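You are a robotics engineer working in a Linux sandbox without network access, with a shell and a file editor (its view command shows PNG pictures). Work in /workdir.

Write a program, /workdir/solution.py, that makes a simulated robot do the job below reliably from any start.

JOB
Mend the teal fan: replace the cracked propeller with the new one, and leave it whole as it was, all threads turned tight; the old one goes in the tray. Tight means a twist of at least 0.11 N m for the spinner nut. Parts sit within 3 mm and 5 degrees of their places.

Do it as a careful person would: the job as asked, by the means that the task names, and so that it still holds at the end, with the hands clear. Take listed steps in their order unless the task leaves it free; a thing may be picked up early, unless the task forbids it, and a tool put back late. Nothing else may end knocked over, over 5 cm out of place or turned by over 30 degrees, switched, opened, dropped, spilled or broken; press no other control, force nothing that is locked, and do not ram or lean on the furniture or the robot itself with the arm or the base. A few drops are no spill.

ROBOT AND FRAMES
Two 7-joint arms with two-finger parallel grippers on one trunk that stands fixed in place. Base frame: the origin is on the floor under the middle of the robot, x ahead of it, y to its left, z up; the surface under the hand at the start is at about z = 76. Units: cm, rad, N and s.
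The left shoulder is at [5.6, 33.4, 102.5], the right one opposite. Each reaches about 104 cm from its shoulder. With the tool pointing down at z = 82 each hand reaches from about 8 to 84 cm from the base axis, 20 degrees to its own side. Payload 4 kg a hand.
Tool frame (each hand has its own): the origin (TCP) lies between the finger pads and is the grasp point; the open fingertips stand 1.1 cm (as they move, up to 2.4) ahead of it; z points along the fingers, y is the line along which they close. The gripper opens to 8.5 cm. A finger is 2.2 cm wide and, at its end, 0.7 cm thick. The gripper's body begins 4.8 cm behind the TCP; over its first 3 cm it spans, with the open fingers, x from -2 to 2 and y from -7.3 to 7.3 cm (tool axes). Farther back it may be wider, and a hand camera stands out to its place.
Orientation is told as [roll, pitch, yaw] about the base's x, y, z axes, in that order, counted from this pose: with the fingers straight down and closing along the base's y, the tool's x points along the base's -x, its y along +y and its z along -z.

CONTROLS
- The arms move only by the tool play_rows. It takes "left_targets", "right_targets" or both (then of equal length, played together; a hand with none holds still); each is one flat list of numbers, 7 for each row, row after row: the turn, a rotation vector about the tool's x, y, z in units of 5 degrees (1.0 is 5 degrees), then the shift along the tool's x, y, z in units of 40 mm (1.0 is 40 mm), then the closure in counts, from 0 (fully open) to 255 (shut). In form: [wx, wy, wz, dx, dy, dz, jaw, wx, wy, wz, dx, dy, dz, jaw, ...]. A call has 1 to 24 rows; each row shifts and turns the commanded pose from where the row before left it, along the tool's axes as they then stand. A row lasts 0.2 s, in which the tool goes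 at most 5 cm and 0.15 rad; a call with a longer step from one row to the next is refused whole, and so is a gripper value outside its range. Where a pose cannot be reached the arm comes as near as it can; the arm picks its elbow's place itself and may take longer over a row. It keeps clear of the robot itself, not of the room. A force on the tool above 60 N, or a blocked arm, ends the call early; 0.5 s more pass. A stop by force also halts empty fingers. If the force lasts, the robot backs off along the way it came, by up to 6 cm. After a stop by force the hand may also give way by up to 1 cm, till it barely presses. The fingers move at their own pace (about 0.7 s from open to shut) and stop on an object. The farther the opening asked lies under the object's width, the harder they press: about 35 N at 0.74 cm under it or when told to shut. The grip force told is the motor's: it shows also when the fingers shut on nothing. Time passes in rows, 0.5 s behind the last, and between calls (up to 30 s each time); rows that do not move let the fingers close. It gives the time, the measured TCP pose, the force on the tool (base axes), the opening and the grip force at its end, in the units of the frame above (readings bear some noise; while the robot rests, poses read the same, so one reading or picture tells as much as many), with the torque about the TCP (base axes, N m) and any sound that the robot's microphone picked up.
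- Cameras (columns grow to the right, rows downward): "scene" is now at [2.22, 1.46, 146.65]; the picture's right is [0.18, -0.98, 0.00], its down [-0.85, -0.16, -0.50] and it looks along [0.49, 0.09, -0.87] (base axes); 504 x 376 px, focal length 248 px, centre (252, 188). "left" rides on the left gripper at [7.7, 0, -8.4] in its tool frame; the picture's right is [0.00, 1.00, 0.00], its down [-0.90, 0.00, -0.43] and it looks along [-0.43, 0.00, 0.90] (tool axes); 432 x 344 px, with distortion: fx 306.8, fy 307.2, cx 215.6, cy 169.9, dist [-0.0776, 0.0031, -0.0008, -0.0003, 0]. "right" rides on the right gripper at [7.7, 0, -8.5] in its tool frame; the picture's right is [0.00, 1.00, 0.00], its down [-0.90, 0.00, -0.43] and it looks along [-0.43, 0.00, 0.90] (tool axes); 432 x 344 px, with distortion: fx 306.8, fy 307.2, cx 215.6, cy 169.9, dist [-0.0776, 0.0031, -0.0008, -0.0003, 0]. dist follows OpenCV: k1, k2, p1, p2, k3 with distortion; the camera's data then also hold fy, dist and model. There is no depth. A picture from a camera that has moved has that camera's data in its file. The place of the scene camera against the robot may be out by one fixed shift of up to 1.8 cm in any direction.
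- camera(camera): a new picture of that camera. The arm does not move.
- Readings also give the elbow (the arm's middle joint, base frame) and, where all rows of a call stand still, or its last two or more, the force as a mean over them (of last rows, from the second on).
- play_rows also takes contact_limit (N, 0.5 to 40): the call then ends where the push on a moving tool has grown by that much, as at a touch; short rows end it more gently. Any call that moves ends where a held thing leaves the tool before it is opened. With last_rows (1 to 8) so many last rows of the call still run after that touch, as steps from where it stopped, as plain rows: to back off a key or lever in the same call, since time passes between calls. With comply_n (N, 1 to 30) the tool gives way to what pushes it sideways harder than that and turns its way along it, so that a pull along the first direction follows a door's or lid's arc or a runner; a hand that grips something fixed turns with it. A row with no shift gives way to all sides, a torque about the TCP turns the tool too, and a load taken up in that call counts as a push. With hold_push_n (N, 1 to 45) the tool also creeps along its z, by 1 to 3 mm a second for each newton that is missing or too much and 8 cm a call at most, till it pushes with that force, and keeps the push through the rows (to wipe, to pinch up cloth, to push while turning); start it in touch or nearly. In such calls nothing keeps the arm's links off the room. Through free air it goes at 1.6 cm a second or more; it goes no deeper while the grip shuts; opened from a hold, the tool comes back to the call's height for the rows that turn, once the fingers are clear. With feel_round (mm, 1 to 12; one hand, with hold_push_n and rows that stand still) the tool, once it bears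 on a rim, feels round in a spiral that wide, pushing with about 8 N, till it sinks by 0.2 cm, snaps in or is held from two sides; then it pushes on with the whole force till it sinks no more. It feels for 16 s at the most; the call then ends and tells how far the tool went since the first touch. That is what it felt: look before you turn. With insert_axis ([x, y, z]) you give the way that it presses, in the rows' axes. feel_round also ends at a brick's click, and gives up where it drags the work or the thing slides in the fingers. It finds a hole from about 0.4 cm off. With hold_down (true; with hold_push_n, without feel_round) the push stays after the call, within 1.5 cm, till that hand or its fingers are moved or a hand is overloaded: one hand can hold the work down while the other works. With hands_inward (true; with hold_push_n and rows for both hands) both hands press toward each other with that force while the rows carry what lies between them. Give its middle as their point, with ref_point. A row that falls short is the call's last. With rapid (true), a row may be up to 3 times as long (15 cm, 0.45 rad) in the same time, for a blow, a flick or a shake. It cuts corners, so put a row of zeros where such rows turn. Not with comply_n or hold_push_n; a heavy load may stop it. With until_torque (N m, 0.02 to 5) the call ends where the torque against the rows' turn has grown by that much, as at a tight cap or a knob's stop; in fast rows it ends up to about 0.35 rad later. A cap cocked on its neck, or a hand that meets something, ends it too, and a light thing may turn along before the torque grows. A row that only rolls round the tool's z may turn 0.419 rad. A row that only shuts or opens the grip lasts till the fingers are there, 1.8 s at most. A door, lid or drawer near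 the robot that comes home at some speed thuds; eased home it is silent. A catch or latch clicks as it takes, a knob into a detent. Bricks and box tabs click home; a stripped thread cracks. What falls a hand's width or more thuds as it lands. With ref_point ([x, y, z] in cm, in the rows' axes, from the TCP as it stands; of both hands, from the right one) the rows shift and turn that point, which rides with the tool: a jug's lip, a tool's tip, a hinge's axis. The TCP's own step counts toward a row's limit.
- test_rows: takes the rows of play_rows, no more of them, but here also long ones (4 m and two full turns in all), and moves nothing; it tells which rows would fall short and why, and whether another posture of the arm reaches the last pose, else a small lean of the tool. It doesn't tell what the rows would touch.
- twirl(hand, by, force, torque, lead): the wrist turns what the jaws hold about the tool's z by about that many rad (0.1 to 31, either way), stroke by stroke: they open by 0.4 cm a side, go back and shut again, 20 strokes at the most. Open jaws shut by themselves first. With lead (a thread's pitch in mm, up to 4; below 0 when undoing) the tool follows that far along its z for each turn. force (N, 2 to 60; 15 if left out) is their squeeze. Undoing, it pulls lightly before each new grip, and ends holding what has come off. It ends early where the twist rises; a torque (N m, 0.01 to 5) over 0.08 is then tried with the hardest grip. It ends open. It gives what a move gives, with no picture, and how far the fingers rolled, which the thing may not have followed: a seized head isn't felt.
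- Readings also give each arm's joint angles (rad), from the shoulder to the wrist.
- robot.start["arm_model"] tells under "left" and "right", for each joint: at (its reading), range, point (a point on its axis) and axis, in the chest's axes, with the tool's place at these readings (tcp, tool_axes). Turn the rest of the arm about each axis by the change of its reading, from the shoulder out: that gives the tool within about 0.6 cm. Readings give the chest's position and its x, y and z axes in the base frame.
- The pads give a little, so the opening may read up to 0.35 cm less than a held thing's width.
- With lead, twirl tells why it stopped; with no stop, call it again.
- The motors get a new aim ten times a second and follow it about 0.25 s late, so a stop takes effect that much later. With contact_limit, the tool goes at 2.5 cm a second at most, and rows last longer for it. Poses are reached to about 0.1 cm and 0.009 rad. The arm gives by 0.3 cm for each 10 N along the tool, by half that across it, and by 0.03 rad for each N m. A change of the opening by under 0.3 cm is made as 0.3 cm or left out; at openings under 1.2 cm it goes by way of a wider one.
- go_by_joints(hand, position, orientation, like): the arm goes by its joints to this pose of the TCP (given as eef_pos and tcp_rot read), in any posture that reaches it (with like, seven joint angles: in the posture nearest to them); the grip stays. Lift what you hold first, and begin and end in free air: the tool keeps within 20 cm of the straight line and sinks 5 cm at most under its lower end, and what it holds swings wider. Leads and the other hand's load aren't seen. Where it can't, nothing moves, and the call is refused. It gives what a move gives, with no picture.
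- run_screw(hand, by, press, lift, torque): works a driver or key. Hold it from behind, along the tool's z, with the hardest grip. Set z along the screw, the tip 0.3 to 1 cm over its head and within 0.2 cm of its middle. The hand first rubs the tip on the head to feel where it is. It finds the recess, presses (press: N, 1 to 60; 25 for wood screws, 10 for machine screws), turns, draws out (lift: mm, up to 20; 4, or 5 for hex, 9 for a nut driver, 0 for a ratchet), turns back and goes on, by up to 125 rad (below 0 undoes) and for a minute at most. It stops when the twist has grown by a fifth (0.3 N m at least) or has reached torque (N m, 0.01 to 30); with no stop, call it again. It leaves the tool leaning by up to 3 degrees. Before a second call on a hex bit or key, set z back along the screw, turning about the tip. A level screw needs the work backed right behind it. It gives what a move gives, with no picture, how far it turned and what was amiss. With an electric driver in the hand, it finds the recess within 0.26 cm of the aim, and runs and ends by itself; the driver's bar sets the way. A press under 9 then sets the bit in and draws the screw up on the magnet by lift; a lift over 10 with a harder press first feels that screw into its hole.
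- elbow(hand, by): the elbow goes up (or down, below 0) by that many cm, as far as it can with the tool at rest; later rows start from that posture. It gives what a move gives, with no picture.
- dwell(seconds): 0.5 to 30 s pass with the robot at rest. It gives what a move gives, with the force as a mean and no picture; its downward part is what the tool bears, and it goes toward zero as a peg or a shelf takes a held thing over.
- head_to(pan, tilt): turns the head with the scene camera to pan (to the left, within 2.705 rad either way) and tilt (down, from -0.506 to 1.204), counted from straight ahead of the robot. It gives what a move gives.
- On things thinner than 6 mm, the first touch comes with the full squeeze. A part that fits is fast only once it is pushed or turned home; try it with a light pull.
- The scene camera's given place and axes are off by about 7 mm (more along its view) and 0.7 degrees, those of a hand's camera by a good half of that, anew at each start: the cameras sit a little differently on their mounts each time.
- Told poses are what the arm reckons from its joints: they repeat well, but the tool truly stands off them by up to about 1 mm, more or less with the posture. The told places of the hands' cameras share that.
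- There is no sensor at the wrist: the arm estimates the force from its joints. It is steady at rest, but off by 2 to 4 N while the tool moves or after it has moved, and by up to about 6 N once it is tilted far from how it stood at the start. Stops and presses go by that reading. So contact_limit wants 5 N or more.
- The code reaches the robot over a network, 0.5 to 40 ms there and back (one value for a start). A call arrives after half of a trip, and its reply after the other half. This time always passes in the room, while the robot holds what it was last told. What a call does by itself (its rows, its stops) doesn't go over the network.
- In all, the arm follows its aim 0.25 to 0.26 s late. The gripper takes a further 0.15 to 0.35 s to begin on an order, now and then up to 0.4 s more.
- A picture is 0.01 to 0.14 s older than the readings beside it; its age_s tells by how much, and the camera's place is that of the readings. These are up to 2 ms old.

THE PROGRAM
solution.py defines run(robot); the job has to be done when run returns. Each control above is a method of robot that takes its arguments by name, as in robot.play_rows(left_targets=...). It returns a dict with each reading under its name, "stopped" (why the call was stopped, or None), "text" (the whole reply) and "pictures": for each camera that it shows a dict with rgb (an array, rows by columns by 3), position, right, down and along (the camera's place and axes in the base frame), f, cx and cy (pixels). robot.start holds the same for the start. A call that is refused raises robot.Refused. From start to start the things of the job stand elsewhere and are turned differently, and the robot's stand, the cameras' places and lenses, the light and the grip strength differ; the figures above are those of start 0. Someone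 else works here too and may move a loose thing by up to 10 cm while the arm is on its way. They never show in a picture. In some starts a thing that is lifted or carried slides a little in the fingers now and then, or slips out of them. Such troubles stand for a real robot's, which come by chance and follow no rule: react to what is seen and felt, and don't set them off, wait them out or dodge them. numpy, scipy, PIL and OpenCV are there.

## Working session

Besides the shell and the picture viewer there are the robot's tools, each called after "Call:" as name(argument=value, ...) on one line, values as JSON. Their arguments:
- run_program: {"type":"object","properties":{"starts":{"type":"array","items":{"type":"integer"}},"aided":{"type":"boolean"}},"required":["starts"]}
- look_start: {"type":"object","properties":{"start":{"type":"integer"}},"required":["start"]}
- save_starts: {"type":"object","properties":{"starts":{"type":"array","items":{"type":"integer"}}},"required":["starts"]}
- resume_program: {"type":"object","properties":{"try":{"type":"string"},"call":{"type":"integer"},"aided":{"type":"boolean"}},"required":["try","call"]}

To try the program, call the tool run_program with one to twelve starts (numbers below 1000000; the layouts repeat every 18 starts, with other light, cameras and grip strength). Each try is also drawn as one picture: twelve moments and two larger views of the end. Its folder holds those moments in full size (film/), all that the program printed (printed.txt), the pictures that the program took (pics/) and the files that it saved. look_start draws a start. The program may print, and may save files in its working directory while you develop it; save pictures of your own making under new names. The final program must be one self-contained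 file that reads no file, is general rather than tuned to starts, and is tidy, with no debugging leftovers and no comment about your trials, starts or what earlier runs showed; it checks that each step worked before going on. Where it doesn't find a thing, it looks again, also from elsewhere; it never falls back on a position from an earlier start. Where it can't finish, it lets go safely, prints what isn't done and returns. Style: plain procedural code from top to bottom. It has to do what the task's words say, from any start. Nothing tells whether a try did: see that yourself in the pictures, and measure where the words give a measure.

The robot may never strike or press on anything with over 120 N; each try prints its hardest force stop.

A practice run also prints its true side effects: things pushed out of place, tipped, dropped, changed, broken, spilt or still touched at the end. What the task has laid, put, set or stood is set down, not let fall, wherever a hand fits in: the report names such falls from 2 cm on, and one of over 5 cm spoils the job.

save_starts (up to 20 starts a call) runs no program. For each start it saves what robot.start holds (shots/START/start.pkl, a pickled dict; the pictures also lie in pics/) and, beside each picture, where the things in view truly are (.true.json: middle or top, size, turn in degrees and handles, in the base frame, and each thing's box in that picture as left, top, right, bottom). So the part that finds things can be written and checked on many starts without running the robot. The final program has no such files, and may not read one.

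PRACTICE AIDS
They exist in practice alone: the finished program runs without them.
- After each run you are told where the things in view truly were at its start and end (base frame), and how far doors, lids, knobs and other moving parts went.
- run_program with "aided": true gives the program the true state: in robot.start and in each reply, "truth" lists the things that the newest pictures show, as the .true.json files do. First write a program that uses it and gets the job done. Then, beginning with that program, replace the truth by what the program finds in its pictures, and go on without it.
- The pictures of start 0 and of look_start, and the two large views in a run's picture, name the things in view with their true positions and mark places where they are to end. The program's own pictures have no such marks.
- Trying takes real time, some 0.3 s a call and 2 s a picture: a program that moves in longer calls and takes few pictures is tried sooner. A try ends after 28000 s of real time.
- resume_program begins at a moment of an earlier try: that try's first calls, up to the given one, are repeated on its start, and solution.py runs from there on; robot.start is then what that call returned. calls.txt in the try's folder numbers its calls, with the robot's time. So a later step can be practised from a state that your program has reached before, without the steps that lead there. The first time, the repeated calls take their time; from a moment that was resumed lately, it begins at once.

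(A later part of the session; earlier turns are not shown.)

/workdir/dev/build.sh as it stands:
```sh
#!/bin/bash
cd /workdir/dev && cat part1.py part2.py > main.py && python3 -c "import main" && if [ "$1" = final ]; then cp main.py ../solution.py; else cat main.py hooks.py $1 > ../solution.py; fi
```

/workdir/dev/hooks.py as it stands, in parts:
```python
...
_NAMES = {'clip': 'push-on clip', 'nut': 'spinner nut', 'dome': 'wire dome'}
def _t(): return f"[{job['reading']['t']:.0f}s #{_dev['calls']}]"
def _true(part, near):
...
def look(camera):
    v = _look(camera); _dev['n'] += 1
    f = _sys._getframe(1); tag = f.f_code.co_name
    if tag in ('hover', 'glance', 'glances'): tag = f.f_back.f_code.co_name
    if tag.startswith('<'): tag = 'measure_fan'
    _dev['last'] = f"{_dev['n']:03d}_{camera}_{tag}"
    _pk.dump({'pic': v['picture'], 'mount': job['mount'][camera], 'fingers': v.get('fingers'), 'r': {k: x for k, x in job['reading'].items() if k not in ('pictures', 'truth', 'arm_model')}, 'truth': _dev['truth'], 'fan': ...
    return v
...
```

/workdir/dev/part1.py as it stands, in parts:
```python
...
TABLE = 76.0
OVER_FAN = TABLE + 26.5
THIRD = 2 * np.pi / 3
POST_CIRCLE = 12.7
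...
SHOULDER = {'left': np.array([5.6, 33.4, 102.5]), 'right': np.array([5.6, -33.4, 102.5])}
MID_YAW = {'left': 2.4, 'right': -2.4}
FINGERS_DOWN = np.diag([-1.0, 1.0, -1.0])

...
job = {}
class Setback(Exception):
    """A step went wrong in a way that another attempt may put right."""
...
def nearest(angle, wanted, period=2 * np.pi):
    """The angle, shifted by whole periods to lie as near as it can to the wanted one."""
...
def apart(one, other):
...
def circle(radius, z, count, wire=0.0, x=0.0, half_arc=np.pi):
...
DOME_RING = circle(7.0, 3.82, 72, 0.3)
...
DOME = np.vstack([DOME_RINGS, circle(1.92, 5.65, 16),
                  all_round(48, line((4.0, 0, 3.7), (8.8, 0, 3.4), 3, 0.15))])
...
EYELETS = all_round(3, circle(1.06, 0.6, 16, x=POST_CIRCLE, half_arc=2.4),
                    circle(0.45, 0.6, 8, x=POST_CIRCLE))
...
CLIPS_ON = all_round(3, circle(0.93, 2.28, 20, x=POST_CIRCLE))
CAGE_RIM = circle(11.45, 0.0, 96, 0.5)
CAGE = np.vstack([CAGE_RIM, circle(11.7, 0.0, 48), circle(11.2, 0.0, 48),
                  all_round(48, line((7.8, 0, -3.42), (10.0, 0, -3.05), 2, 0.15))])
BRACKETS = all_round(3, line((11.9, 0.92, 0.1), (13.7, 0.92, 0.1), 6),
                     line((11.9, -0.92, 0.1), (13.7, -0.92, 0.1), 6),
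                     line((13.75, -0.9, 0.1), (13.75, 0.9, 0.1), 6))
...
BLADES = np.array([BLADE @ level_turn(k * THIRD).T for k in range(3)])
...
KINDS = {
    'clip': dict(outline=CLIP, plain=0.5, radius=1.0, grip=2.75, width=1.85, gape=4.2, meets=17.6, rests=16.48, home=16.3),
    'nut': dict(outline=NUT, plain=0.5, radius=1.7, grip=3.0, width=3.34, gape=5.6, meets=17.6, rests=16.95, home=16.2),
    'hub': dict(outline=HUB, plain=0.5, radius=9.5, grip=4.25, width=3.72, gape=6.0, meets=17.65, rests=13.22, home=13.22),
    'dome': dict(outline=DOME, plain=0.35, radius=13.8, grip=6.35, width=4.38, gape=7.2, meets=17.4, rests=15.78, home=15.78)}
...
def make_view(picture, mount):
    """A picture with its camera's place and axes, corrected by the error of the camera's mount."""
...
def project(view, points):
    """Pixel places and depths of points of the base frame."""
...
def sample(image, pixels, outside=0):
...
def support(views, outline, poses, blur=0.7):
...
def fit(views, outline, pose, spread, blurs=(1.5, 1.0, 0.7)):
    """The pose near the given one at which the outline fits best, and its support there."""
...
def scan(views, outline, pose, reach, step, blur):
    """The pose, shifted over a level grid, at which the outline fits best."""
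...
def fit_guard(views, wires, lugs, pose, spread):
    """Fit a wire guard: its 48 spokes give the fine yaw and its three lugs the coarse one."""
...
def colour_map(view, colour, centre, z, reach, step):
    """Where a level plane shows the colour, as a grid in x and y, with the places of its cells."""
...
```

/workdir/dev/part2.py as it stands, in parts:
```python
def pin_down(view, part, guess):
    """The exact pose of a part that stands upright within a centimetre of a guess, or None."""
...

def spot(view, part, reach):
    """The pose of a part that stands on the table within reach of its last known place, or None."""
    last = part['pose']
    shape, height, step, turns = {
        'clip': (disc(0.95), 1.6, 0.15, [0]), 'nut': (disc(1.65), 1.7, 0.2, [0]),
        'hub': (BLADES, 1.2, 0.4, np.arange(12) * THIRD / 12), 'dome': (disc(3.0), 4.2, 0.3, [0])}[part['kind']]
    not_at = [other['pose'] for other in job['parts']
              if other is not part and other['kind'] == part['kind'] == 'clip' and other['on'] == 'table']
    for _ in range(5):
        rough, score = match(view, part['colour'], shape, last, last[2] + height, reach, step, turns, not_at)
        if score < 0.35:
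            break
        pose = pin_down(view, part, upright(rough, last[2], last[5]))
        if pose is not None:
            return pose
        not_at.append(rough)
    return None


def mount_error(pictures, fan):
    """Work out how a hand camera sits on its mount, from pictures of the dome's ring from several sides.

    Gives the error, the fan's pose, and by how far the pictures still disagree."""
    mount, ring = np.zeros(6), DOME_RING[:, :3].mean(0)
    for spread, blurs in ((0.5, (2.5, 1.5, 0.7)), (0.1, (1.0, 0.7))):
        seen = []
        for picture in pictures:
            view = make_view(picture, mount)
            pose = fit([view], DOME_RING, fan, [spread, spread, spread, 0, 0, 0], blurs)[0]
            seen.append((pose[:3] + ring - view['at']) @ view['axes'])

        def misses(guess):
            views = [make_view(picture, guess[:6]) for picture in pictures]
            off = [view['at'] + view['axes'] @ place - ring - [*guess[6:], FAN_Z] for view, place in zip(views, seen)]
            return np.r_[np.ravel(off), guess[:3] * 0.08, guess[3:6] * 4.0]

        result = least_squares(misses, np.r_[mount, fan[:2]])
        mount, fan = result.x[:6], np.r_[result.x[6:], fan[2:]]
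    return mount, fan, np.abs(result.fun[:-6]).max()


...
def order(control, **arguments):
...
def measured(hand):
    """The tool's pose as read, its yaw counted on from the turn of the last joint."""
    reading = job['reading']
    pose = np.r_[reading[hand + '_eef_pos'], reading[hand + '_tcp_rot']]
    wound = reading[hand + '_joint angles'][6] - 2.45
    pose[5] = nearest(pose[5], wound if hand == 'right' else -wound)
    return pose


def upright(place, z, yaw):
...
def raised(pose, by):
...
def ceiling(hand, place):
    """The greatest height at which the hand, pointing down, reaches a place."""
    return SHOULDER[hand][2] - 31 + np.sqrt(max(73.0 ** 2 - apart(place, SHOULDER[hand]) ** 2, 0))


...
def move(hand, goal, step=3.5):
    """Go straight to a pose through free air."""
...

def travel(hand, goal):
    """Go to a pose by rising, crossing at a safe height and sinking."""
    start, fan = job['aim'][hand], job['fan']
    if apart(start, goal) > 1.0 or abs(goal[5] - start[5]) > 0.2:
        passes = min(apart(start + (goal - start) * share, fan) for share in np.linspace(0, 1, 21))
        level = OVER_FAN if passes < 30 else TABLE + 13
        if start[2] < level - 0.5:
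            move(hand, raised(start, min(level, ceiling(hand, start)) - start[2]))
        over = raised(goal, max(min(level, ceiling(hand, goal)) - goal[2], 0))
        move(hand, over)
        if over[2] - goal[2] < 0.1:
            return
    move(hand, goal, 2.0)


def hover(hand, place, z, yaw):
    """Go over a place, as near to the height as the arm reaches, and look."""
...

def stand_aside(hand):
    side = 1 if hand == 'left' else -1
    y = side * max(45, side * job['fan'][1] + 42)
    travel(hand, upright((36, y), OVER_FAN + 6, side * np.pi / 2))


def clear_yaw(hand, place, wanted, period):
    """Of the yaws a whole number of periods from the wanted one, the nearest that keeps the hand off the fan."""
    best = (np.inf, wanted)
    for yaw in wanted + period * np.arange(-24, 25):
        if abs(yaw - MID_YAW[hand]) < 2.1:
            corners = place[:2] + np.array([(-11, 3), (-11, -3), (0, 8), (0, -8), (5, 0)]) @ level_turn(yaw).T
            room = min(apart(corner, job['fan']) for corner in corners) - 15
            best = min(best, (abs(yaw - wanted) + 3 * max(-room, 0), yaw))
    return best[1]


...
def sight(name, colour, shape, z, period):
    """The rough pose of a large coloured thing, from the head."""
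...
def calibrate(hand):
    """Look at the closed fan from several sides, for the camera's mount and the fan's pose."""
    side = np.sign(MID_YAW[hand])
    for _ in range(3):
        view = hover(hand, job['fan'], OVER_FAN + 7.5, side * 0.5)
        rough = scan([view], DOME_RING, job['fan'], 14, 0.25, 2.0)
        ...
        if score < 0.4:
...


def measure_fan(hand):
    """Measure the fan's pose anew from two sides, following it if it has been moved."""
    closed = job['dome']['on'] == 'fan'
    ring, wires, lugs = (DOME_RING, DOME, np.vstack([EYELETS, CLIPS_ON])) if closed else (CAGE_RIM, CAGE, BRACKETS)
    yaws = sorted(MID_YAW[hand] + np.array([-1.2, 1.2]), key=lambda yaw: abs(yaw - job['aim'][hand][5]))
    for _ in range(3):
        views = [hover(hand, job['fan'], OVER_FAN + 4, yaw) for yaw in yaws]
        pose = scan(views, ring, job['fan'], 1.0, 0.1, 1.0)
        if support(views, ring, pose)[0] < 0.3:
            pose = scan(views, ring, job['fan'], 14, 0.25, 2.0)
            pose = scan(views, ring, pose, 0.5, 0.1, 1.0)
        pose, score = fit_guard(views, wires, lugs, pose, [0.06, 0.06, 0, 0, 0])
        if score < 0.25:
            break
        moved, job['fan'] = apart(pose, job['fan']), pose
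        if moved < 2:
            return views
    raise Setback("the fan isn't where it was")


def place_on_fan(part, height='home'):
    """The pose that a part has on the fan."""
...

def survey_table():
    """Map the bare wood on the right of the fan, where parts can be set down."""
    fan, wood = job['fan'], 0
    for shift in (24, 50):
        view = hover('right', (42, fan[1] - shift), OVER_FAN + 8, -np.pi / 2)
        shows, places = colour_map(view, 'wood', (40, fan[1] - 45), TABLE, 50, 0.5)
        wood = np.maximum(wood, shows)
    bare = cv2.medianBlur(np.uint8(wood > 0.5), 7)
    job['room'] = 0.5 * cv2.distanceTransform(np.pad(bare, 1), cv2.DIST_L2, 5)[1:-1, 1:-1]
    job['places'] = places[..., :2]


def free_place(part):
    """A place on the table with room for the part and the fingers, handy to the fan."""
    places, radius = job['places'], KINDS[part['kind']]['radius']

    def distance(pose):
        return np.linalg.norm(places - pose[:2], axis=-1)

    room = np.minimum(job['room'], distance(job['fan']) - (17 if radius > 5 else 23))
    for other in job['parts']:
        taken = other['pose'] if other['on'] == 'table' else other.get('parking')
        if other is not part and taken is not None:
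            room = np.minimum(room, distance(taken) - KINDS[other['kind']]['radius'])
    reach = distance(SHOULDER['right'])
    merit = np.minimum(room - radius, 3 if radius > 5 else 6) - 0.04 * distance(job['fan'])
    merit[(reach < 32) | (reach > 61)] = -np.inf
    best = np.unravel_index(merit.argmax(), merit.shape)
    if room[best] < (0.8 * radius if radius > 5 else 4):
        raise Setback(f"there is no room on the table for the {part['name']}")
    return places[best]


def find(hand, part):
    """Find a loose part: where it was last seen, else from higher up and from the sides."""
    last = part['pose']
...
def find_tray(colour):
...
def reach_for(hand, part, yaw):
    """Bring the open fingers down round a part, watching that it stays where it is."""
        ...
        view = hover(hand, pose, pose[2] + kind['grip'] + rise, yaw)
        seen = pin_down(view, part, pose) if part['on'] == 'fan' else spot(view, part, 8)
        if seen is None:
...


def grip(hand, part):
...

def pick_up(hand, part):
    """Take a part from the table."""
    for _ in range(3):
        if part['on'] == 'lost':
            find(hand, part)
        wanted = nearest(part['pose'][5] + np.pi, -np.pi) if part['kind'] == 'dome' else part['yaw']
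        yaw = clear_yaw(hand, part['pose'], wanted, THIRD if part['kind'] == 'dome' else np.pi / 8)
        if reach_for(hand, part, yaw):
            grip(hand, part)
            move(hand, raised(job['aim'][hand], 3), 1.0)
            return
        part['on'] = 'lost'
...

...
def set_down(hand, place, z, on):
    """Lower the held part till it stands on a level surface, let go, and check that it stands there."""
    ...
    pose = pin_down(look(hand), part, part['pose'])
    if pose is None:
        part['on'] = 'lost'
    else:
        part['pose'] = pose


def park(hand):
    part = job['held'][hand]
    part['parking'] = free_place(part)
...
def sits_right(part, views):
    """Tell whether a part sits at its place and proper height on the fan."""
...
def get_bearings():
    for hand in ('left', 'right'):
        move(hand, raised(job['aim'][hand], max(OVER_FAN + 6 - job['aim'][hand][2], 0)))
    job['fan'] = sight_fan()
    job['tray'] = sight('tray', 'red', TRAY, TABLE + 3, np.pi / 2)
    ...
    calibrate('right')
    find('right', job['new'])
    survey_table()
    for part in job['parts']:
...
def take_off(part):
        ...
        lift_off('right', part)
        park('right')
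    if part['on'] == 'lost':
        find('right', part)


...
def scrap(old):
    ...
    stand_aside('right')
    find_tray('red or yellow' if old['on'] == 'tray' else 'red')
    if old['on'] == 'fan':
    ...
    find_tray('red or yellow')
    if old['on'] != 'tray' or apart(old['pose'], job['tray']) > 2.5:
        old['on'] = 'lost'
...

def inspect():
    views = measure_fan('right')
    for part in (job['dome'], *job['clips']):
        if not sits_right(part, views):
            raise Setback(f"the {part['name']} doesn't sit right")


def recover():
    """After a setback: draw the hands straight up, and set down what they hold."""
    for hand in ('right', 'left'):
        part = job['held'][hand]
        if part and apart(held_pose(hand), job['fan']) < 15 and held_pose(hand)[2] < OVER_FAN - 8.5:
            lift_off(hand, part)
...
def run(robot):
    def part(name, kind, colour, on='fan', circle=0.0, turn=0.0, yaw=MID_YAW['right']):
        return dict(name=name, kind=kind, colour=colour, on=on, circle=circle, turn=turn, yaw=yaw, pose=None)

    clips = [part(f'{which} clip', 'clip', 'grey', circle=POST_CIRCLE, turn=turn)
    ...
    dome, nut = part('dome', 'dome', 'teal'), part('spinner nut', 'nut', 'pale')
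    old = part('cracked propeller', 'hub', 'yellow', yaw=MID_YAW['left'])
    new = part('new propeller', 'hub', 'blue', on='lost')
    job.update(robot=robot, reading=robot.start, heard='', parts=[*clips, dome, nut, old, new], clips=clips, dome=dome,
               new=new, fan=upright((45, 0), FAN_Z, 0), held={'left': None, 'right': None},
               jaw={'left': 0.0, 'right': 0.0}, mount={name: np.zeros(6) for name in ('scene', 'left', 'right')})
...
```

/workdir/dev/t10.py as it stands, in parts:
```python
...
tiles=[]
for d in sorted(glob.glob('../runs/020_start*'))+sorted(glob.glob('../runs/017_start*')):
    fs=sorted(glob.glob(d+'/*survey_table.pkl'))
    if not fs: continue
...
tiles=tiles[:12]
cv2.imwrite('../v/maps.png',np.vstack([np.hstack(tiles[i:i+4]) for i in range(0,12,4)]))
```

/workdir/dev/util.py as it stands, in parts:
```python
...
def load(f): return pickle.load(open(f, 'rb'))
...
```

```bash
cd /workdir/dev && cp part1.py part1_v2.py && cp part2.py part2_v2.py && cat > pl.py <<'E'
import re
def rep(s,a,b):
    assert s.count(a)==1,(s.count(a),a); return s.replace(a,b)
def fn(s,name,new):
    a=s.index('def %s('%name); b=re.search(r'\n\n\n',s[a:]); b=a+b.start()+1 if b else len(s)
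    return s[:a]+new.strip('\n')+'\n'+s[b:]
def drop(s,name):
    a=s.index('def %s('%name); b=a+re.search(r'\n\n\n',s[a:]).end()
    return s[:a]+s[b:]
E
cat > p2.py <<'E'
from pl import *
s=open('part1_v2.py').read()
s=rep(s,"MID_YAW = {'left': 2.4, 'right': -2.4}\n","SIDE = {'left': 1, 'right': -1}\nMID_YAW = {'left': 2.4, 'right': -2.4}\nELBOW_OUT = [-1.2, 0.6, -1.55, 1.4, 0.58, 1.7, 1.3]\nWRIST_TO_TOOL = 31.0\n")
open('part1.py','w').write(s)

s=open('part2_v2.py').read()
s=rep(s,"""    for spread, blurs in ((0.5, (2.5, 1.5, 0.7)), (0.1, (1.0, 0.7))):
        seen = []
        for picture in pictures:
            view = make_view(picture, mount)
            pose = fit([view], DOME_RING, fan, [spread, spread, spread, 0, 0, 0], blurs)[0]
""","""    for reach, spread, blurs in ((2.4, [0.2, 0.2, 0.5], (2.0, 1.2, 0.7)), (0.4, [0.1, 0.1, 0.1], (1.0, 0.7))):
        seen = []
        for picture in pictures:
            view = make_view(picture, mount)
            pose = scan([view], DOME_RING, fan, reach, reach / 12, blurs[0])
            pose = fit([view], DOME_RING, pose, [*spread, 0, 0, 0], blurs)[0]
""")
s=rep(s,"SHOULDER[hand][2] - 31 +","SHOULDER[hand][2] - WRIST_TO_TOOL +")
s=rep(s,"nearest(pose[5], wound if hand == 'right' else -wound)","nearest(pose[5], -SIDE[hand] * wound)")
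s=rep(s,"def travel(hand, goal):",'''def spread_elbow(hand):
    """Keep the elbow swung outwards: an upright upper arm winds the shoulder up to its stop."""
    wrist = raised(measured(hand), WRIST_TO_TOOL)[:3] - SHOULDER[hand]
    outwards = SIDE[hand] * np.cross([0, 0, 1], wrist) / np.linalg.norm(wrist[:2])
    upwards = SIDE[hand] * np.cross(wrist, outwards) / np.linalg.norm(wrist)
    out, up = np.array([outwards, upwards]) @ (job['reading'][hand + '_elbow'] - SHOULDER[hand])
    if 0 < np.arctan2(out, up) < 0.55:
        order('elbow', hand=hand, by=float(upwards[2] * (np.hypot(out, up) * np.cos(0.8) - up)))


def travel(hand, goal):''')
s=rep(s,"        over = raised(goal, max(min(level","        spread_elbow(hand)\n        over = raised(goal, max(min(level")
s=fn(s,'stand_aside','''
def side_pose(hand):
    side = SIDE[hand]
    return upright((44, side * max(45, side * job['fan'][1] + 42)), OVER_FAN + 8, side * np.pi / 2)


def stand_aside(hand):
    travel(hand, side_pose(hand))


def unwind(hand):
    """Rise and go to the side by the joints, into a posture with the elbow outwards."""
    start, goal = job['aim'][hand], side_pose(hand)
    if start[2] < goal[2] - 1:
        move(hand, raised(start, min(goal[2], ceiling(hand, start)) - start[2]))
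    order('go_by_joints', hand=hand, position=goal[:3].tolist(), orientation=goal[3:].tolist(), like=ELBOW_OUT)
    job['aim'][hand] = measured(hand)
''')
s=rep(s,"    side = np.sign(MID_YAW[hand])\n","    side = SIDE[hand]\n")
s=fn(s,'measure_fan','''
def measure_fan(hand):
    """Measure the fan's pose anew from two sides, following it if it has been moved."""
    closed = job['dome']['on'] == 'fan'
    ring, wires, lugs = (DOME_RING, DOME, np.vstack([EYELETS, CLIPS_ON])) if closed else (CAGE_RIM, CAGE, BRACKETS)
    for rise, turn in ((4, 1.2), (4, 0.8), (9, 1.2), (4, 1.0)):
        yaws = sorted(MID_YAW[hand] + np.array([-turn, turn]), key=lambda yaw: abs(yaw - job['aim'][hand][5]))
        views = [hover(hand, job['fan'], OVER_FAN + rise, yaw) for yaw in yaws]
        pose = scan(views, ring, job['fan'], 1.0, 0.1, 1.0)
        if support(views, ring, pose)[0] < 0.3:
            pose = scan(views, ring, job['fan'], 14, 0.25, 2.0)
            pose = scan(views, ring, pose, 0.5, 0.1, 1.0)
        pose, score = fit_guard(views, wires, lugs, pose, [0.06, 0.06, 0, 0, 0])
        if score > 0.25:
            moved, job['fan'] = apart(pose, job['fan']), pose
            if moved < 2:
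                return views
    raise Setback("the fan isn't where it was")
''')
s=fn(s,'survey_table','''
def survey_table():
    """Map the bare wood on the right of the fan, along the table's front, where parts can be set down."""
    fan, wood = job['fan'], 0
    for shift in (24, 50):
        view = hover('right', (42, fan[1] - shift), OVER_FAN + 8, -np.pi / 2)
        shows, places = colour_map(view, 'wood', (40, fan[1] - 50), TABLE, 55, 0.5)
        wood = np.maximum(wood, shows)
    bare = cv2.medianBlur(np.uint8(wood > 0.5), 7)
    job['room'] = 0.5 * cv2.distanceTransform(np.pad(bare, 1), cv2.DIST_L2, 5)[1:-1, 1:-1]
    job['places'] = places[..., :2]
    front = places[np.argmax(bare.sum(1) > 40), 0, 0]
    job['room'][places[..., 0] > front + FREE_DEPTH] = 0
''')
s=fn(s,'free_place','''
def free_place(part):
    """A place on the table with room for the part and the fingers, handy to the fan."""
    places, radius = job['places'], KINDS[part['kind']]['radius']

    def distance(pose):
        return np.linalg.norm(places - pose[:2], axis=-1)

    room = np.minimum(job['room'], distance(job['fan']) - (17 if radius > 5 else 21))
    for other in job['parts']:
        taken = other['pose'] if other['on'] == 'table' else other.get('parking')
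        if other is not part and taken is not None:
            room = np.minimum(room, distance(taken) - KINDS[other['kind']]['radius'])
    merit = np.minimum(room - radius, 1.5 if radius > 5 else 6) + (0.04 if radius > 5 else -0.04) * distance(job['fan'])
    for place in job['blocked']:
        merit -= 2 * (distance(place) < 4)
    reach = distance(SHOULDER['right'])
    merit[(reach < 30) | (reach > (58 if radius > 5 else 62))] = -np.inf
    best = np.unravel_index(merit.argmax(), merit.shape)
    if room[best] < (0.8 * radius if radius > 5 else 3.5):
        raise Setback(f"there is no room on the table for the {part['name']}")
    return places[best]
''')
s=fn(s,'find','''
def search_places(part):
    """Places to look for a loose part: where it was last seen, round about, and where the head sees its like."""
    last = part['pose'][:2]
    yield from last + np.array([(0, 0), (0, 16), (0, -16), (14, 0), (-12, 0)])
    if part['kind'] == 'hub':
        yield sight(part['name'], part['colour'], BLADES, TABLE + 1.2, THIRD)[:2]


def find(part):
    """Find a loose part: on the table, or on its seat if it was lost right over that."""
    hand, seat = part['hand'], place_on_fan(part, 'rests')
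    if apart(part['pose'], seat) < 3:
        pose = pin_down(hover(hand, seat, seat[2] + KINDS[part['kind']]['grip'] + 4.5, part['yaw']), part, seat)
        if pose is not None and apart(pose, seat) < 0.5:
            part['pose'], part['on'] = pose, 'fan'
            return
    for place in search_places(part):
        if ceiling(hand, place) > OVER_FAN and apart(place, SHOULDER[hand]) > 25:
            view = hover(hand, place, OVER_FAN, MID_YAW[hand])
            pose = spot(view, part, upright(place, TABLE, part['pose'][5]), 18)
            if pose is not None:
                part['pose'], part['on'] = pose, 'table'
                return
    raise Setback(f"the {part['name']} isn't where it was")
''')
s=rep(s,'''def spot(view, part, reach):
    """The pose of a part that stands on the table within reach of its last known place, or None."""
    last = part['pose']
''','''def spot(view, part, last, reach):
    """The pose of a part that stands on the table within reach of a pose, or None."""
''')
s=rep(s,"spot(view, part, 8)","spot(view, part, pose, 8)")
s=fn(s,'pick_up','''
def pick_up(hand, part):
    """Take a part from the table."""
    wanted = nearest(part['pose'][5] + np.pi, -np.pi) if part['kind'] == 'dome' else part['yaw']
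    yaw = clear_yaw(hand, part['pose'], wanted, THIRD if part['kind'] == 'dome' else np.pi / 8)
    if not reach_for(hand, part, yaw):
        part['on'] = 'lost'
        raise Setback(f"the {part['name']} isn't where it was")
    grip(hand, part)
    move(hand, raised(job['aim'][hand], 3), 1.0)
''')
s=rep(s,"""    if pose is None:
        part['on'] = 'lost'
    else:
        part['pose'] = pose
""","""    if pose is None:
        part['on'] = 'lost'
        raise Setback(f"the {part['name']} doesn't stand where it was set down")
    part['pose'] = pose
""")
s=fn(s,'park','''
def park(part):
    """Set the part in the right hand down on a free place, minding where the new propeller lies by now."""
    new, place = job['new'], free_place(part)
    if new['on'] == 'table':
        view = hover('right', place, OVER_FAN, clear_yaw('right', place, part['yaw'], np.pi / 8))
        seen = spot(view, new, new['pose'], 11)
        if seen is not None and apart(seen, new['pose']) > 2:
            new['pose'] = seen
            place = free_place(part)
    part['parking'] = place
    job['blocked'].append(place)
    set_down('right', place, TABLE, 'table')
    job['blocked'].pop()
''')
s=rep(s,"""    for hand in ('left', 'right'):
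        move(hand, raised(job['aim'][hand], max(OVER_FAN + 6 - job['aim'][hand][2], 0)))
""","""    for hand in ('right', 'left'):
        unwind(hand)
""")
s=rep(s,"    find('right', job['new'])\n","    find(job['new'])\n")
s=rep(s,"""        park('right')
    if part['on'] == 'lost':
        find('right', part)
""","        park(part)\n")
s=rep(s,"""        park('right')
    if nut['on'] == 'lost':
        find('right', nut)
""","        park(nut)\n")
s=rep(s,"find_tray('red or yellow' if old['on'] == 'tray' else 'red')","find_tray('red' if old['on'] == 'fan' else 'red or yellow')")
s=rep(s,"""    if old['on'] != 'tray' or apart(old['pose'], job['tray']) > 2.5:""","""    if apart(old['pose'], job['tray']) > 2.5:""")
s=fn(s,'inspect','''
def inspect():
    if not sits_right(job['dome'], measure_fan('right')):
        raise Setback("the dome doesn't sit right")
''')
s=rep(s,"            park(hand)\n","            park(part)\n")
s=rep(s,"""                recover()
            step(*parts)""","""                recover()
            for part in parts:
                if part['on'] == 'lost':
                    find(part)
            step(*parts)""")
s=rep(s,"""    def part(name, kind, colour, on='fan', circle=0.0, turn=0.0, yaw=MID_YAW['right']):
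        return dict(name=name, kind=kind, colour=colour, on=on, circle=circle, turn=turn, yaw=yaw, pose=None)
""","""    def part(name, kind, colour, on='fan', circle=0.0, turn=0.0, hand='right'):
        return dict(name=name, kind=kind, colour=colour, on=on, circle=circle, turn=turn, hand=hand, yaw=MID_YAW[hand])
""")
s=rep(s,"'yellow', yaw=MID_YAW['left'])","'yellow', hand='left')")
s=rep(s,"held={'left': None, 'right': None},","held={'left': None, 'right': None}, blocked=[],")
open('part2.py','w').write(s)
s=open('part1.py').read()
s=rep(s,"THIRD = 2","FREE_DEPTH = 35.0  # how far behind the table's front edge the hand stays clear of what stands at the back\nTHIRD = 2")
open('part1.py','w').write(s)

s=open('hooks.py').read()
if 'def _log' not in s:
    s=s.replace("print(","_log(")
    s=rep(s,"def _t():","""def _log(*a):
    with open('log.txt', 'a') as f: _print(*a, file=f)
import builtins as _b
_print = _b.print
def print(*a):
    _print(_t(), *a); _log(_t(), *a)
def _t():""")
    s=rep(s,"if tag in ('hover', 'glance', 'glances')","if tag in ('hover', 'glance', 'glances')")
    open('hooks.py','w').write(s)
E
python3 p2.py && ./build.sh && cat > t12.py <<'E'
from util import *
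tiles=[]
for d in sorted(glob.glob('../runs/020_start*'))+sorted(glob.glob('../runs/017_start*')):
    fs=sorted(glob.glob(d+'/*survey_table.pkl'))
    if not fs: continue
    Ds=[load(f) for f in fs[:2]]
    views=[make_view(D['pic'],D['mount']) for D in Ds]
    for v,D in zip(views,Ds): v['fingers']=D['fingers']
    it=iter(views); main.hover=lambda *a: next(it)
    st=load(sorted(glob.glob(d+'/job_*.state'),key=lambda f:int(f.split('_')[-1][:-6]))[1])
    job.clear(); job.update(st); job['blocked']=[]
    main.survey_table()
    job['dome'].pop('parking',None); job['dome']['parking']=free_place(job['dome'])
    x,y=np.meshgrid(np.arange(80,10,-0.25),np.arange(10,-110,-0.25),indexing='ij')
    P=np.stack([x,y,np.full_like(x,76)],-1); fan=job['fan']
    ims=[sample(v['picture']['rgb'].astype(np.uint8),project(v,P)[0]) for v in views]
    im=np.where(((y>fan[1]-40)&(ims[0].sum(2)>0)|(ims[1].sum(2)==0))[...,None],ims[0],ims[1]).copy()
    px=lambda p:(int((10-p[1])*4),int((80-p[0])*4))
    out=[]
    for p in job['parts'][:5]:
        pl=free_place(p); p['on']='table'; p['pose']=upright(pl,76,0); p['parking']=pl; out.append(pl)
        cv2.circle(im,px(pl),int(4*KINDS[p['kind']]['radius']),(255,255,255),2)
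    print(d,np.array(out).ravel())
    cv2.circle(im,px(fan),55,(0,255,0),1)
    cv2.putText(im,d[-7:],(5,15),0,0.5,(255,255,0))
    tiles.append(im[...,::-1])
tiles+= [tiles[0]*0]*(16-len(tiles))
cv2.imwrite('../v/maps.png',np.vstack([np.hstack(tiles[i:i+4]) for i in range(0,16,4)]))
E
python3 t12.py
```

```text
../runs/020_start1 [ 58.5  -41.58  30.   -58.08  53.   -61.08  38.5  -81.08  58.5  -49.58]
../runs/020_start11 [ 52.5  -31.23  53.   -39.23  48.   -56.23  36.   -77.73  26.   -57.23]
../runs/020_start12 [ 29.5  -56.08  53.5  -63.58  58.   -41.08  38.   -81.08  34.   -61.58]
../runs/020_start13 [ 58.   -37.45  53.5  -51.45  46.5  -55.45  38.5  -80.95  31.   -53.45]
../runs/020_start14 [ 58.   -25.88  54.5  -33.38  51.5  -40.88  38.5  -80.88  45.   -46.88]
../runs/020_start2 [ 50.   -35.32  48.   -55.82  24.5  -56.82  34.5  -82.32  40.5  -61.32]
../runs/020_start3 [ 52.5  -40.95  48.5  -56.95  41.   -61.95  33.   -84.45  25.5  -61.45]
../runs/020_start4 [ 57.5  -22.33  54.   -34.83  47.   -39.83  39.   -73.83  38.5  -41.83]
../runs/020_start6 [ 26.   -55.68  31.5  -61.68  48.5  -62.68  33.   -84.18  40.5  -64.68]
../runs/020_start7 [ 53.   -41.82  24.5  -58.32  47.5  -65.82  34.   -83.82  24.5  -65.82]
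../runs/020_start9 [ 63.   -36.86  34.5  -52.86  58.5  -55.86  43.   -77.36  51.5  -58.86]
../runs/017_start0 [ 58.   -16.95  58.   -28.95  54.   -35.95  38.   -81.45  35.   -40.45]
../runs/017_start10 [ 53.5  -33.85  53.5  -41.85  25.   -59.35  34.   -83.35  46.5  -65.85]
../runs/017_start15 [ 34.   -43.23  52.   -48.23  44.   -48.73  38.   -81.23  36.   -52.23]
../runs/017_start5 [ 63.5  -30.44  63.5  -38.44  59.   -50.94  43.5  -76.94  36.   -52.94]
```

View /workdir/v/maps.png

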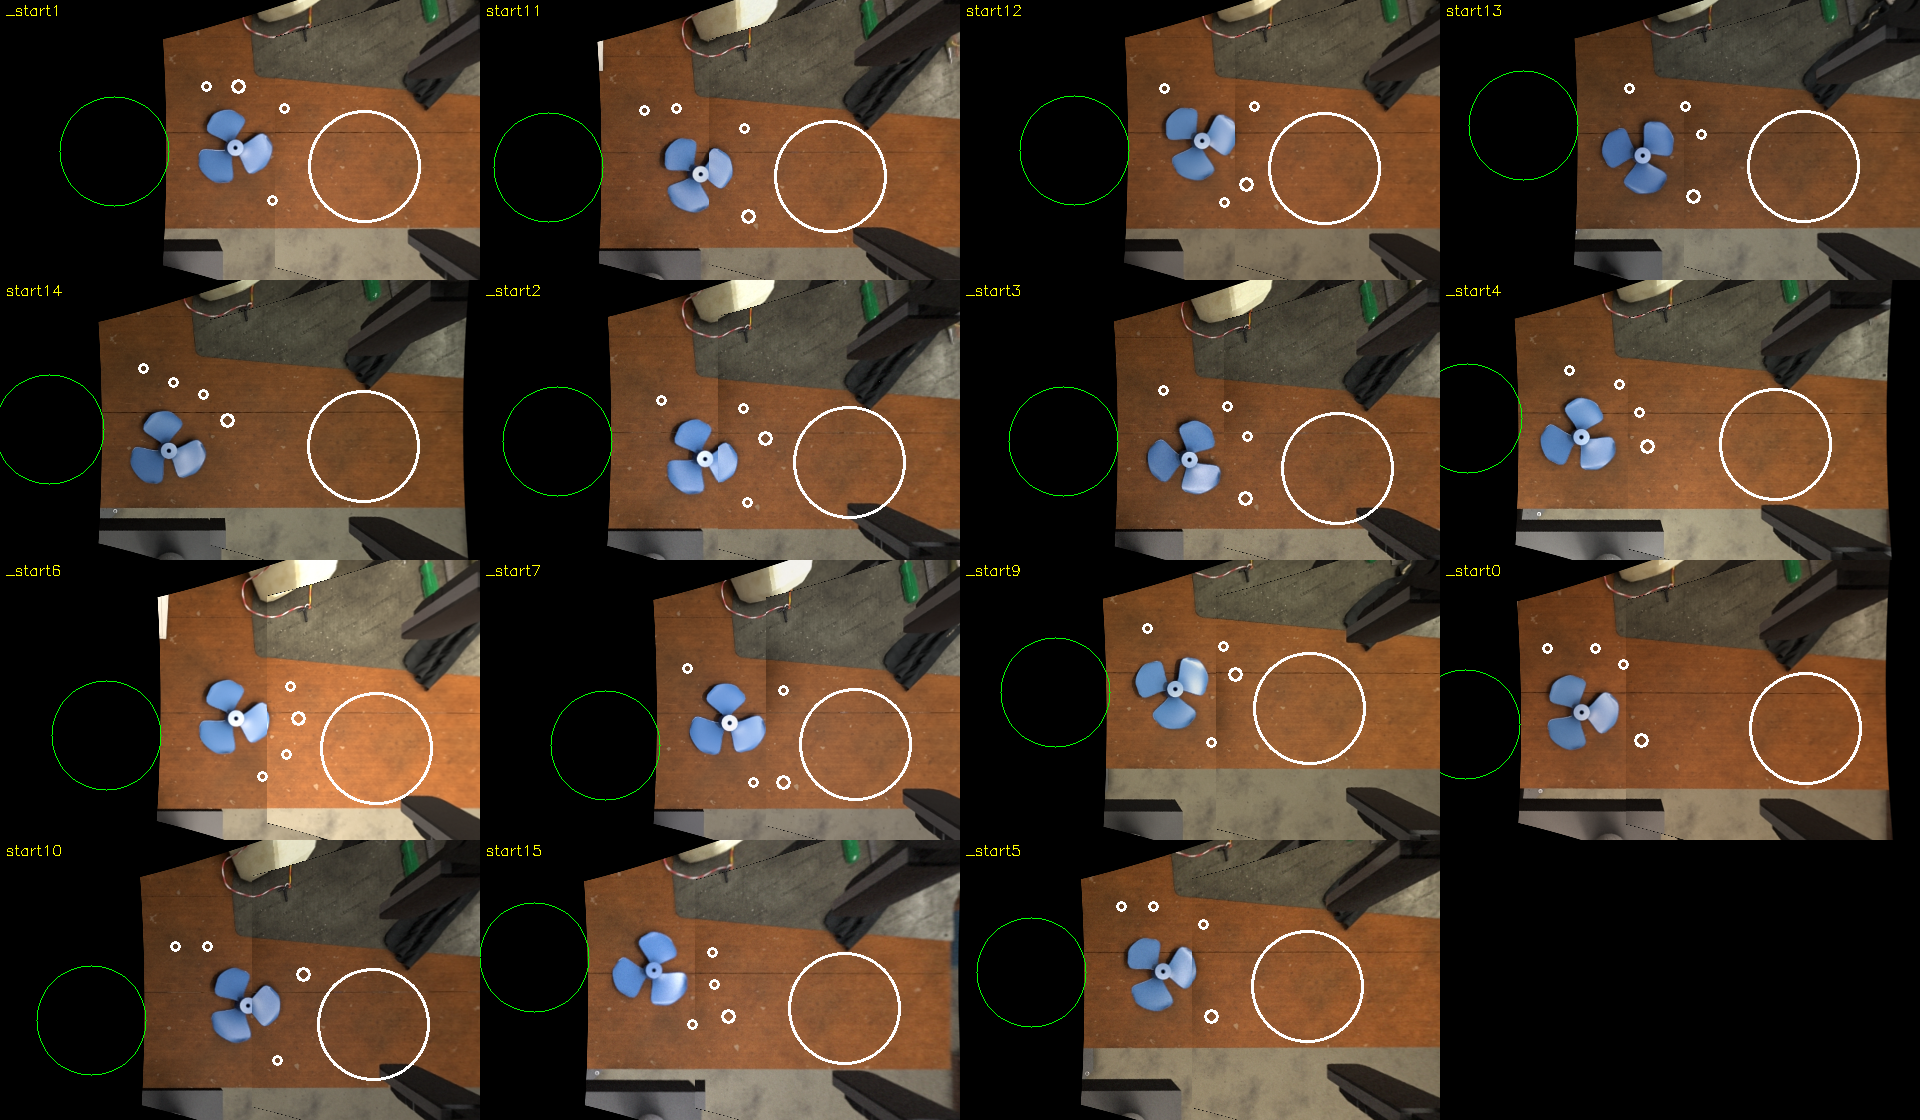

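```bash
cd /workdir/dev && cat > p3.py <<'E'
from pl import *
s=open('part1.py').read()
s=rep(s,"FREE_DEPTH = 35.0  # how far behind the table's front edge the hand stays clear of what stands at the back","FREE_DEPTH = 42.0  # of the bench, from its front edge to the things that stand at the back")
open('part1.py','w').write(s)
s=open('part2.py').read()
s=rep(s,"""    front = places[np.argmax(bare.sum(1) > 40), 0, 0]
    job['room'][places[..., 0] > front + FREE_DEPTH] = 0
""","""    job['back'] = places[np.argmax(bare.sum(1) > 40), 0, 0] + FREE_DEPTH
    job['room'][places[..., 0] > job['back'] - 7] = 0
""")
s=rep(s,"the nearest that keeps the hand off the fan.","the nearest that leaves the hand room.")
s=rep(s,"room = min(apart(corner, job['fan']) for corner in corners) - 15","room = min(min(apart(corner, job['fan']) - 15, job['back'] - corner[0]) for corner in corners)")
open('part2.py','w').write(s)
E
python3 p3.py && cat > x2.py <<'E'

def _empty_seat(part):
    hand, seat = part['hand'], place_on_fan(part, 'rests')
    _log('    EMPTY SEAT', part['name'])
    pin_down(hover(hand, seat, seat[2] + KINDS[part['kind']]['grip'] + 4.5, part['yaw']), part, seat)
_set_down = set_down
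def set_down(hand, place, z, on):
    part = job['held'][hand]
    _set_down(hand, place, z, on)
    if part['name'] not in ('right clip', 'left clip'): _empty_seat(part)
E
./build.sh x2.py
```

```text
(no output)
```

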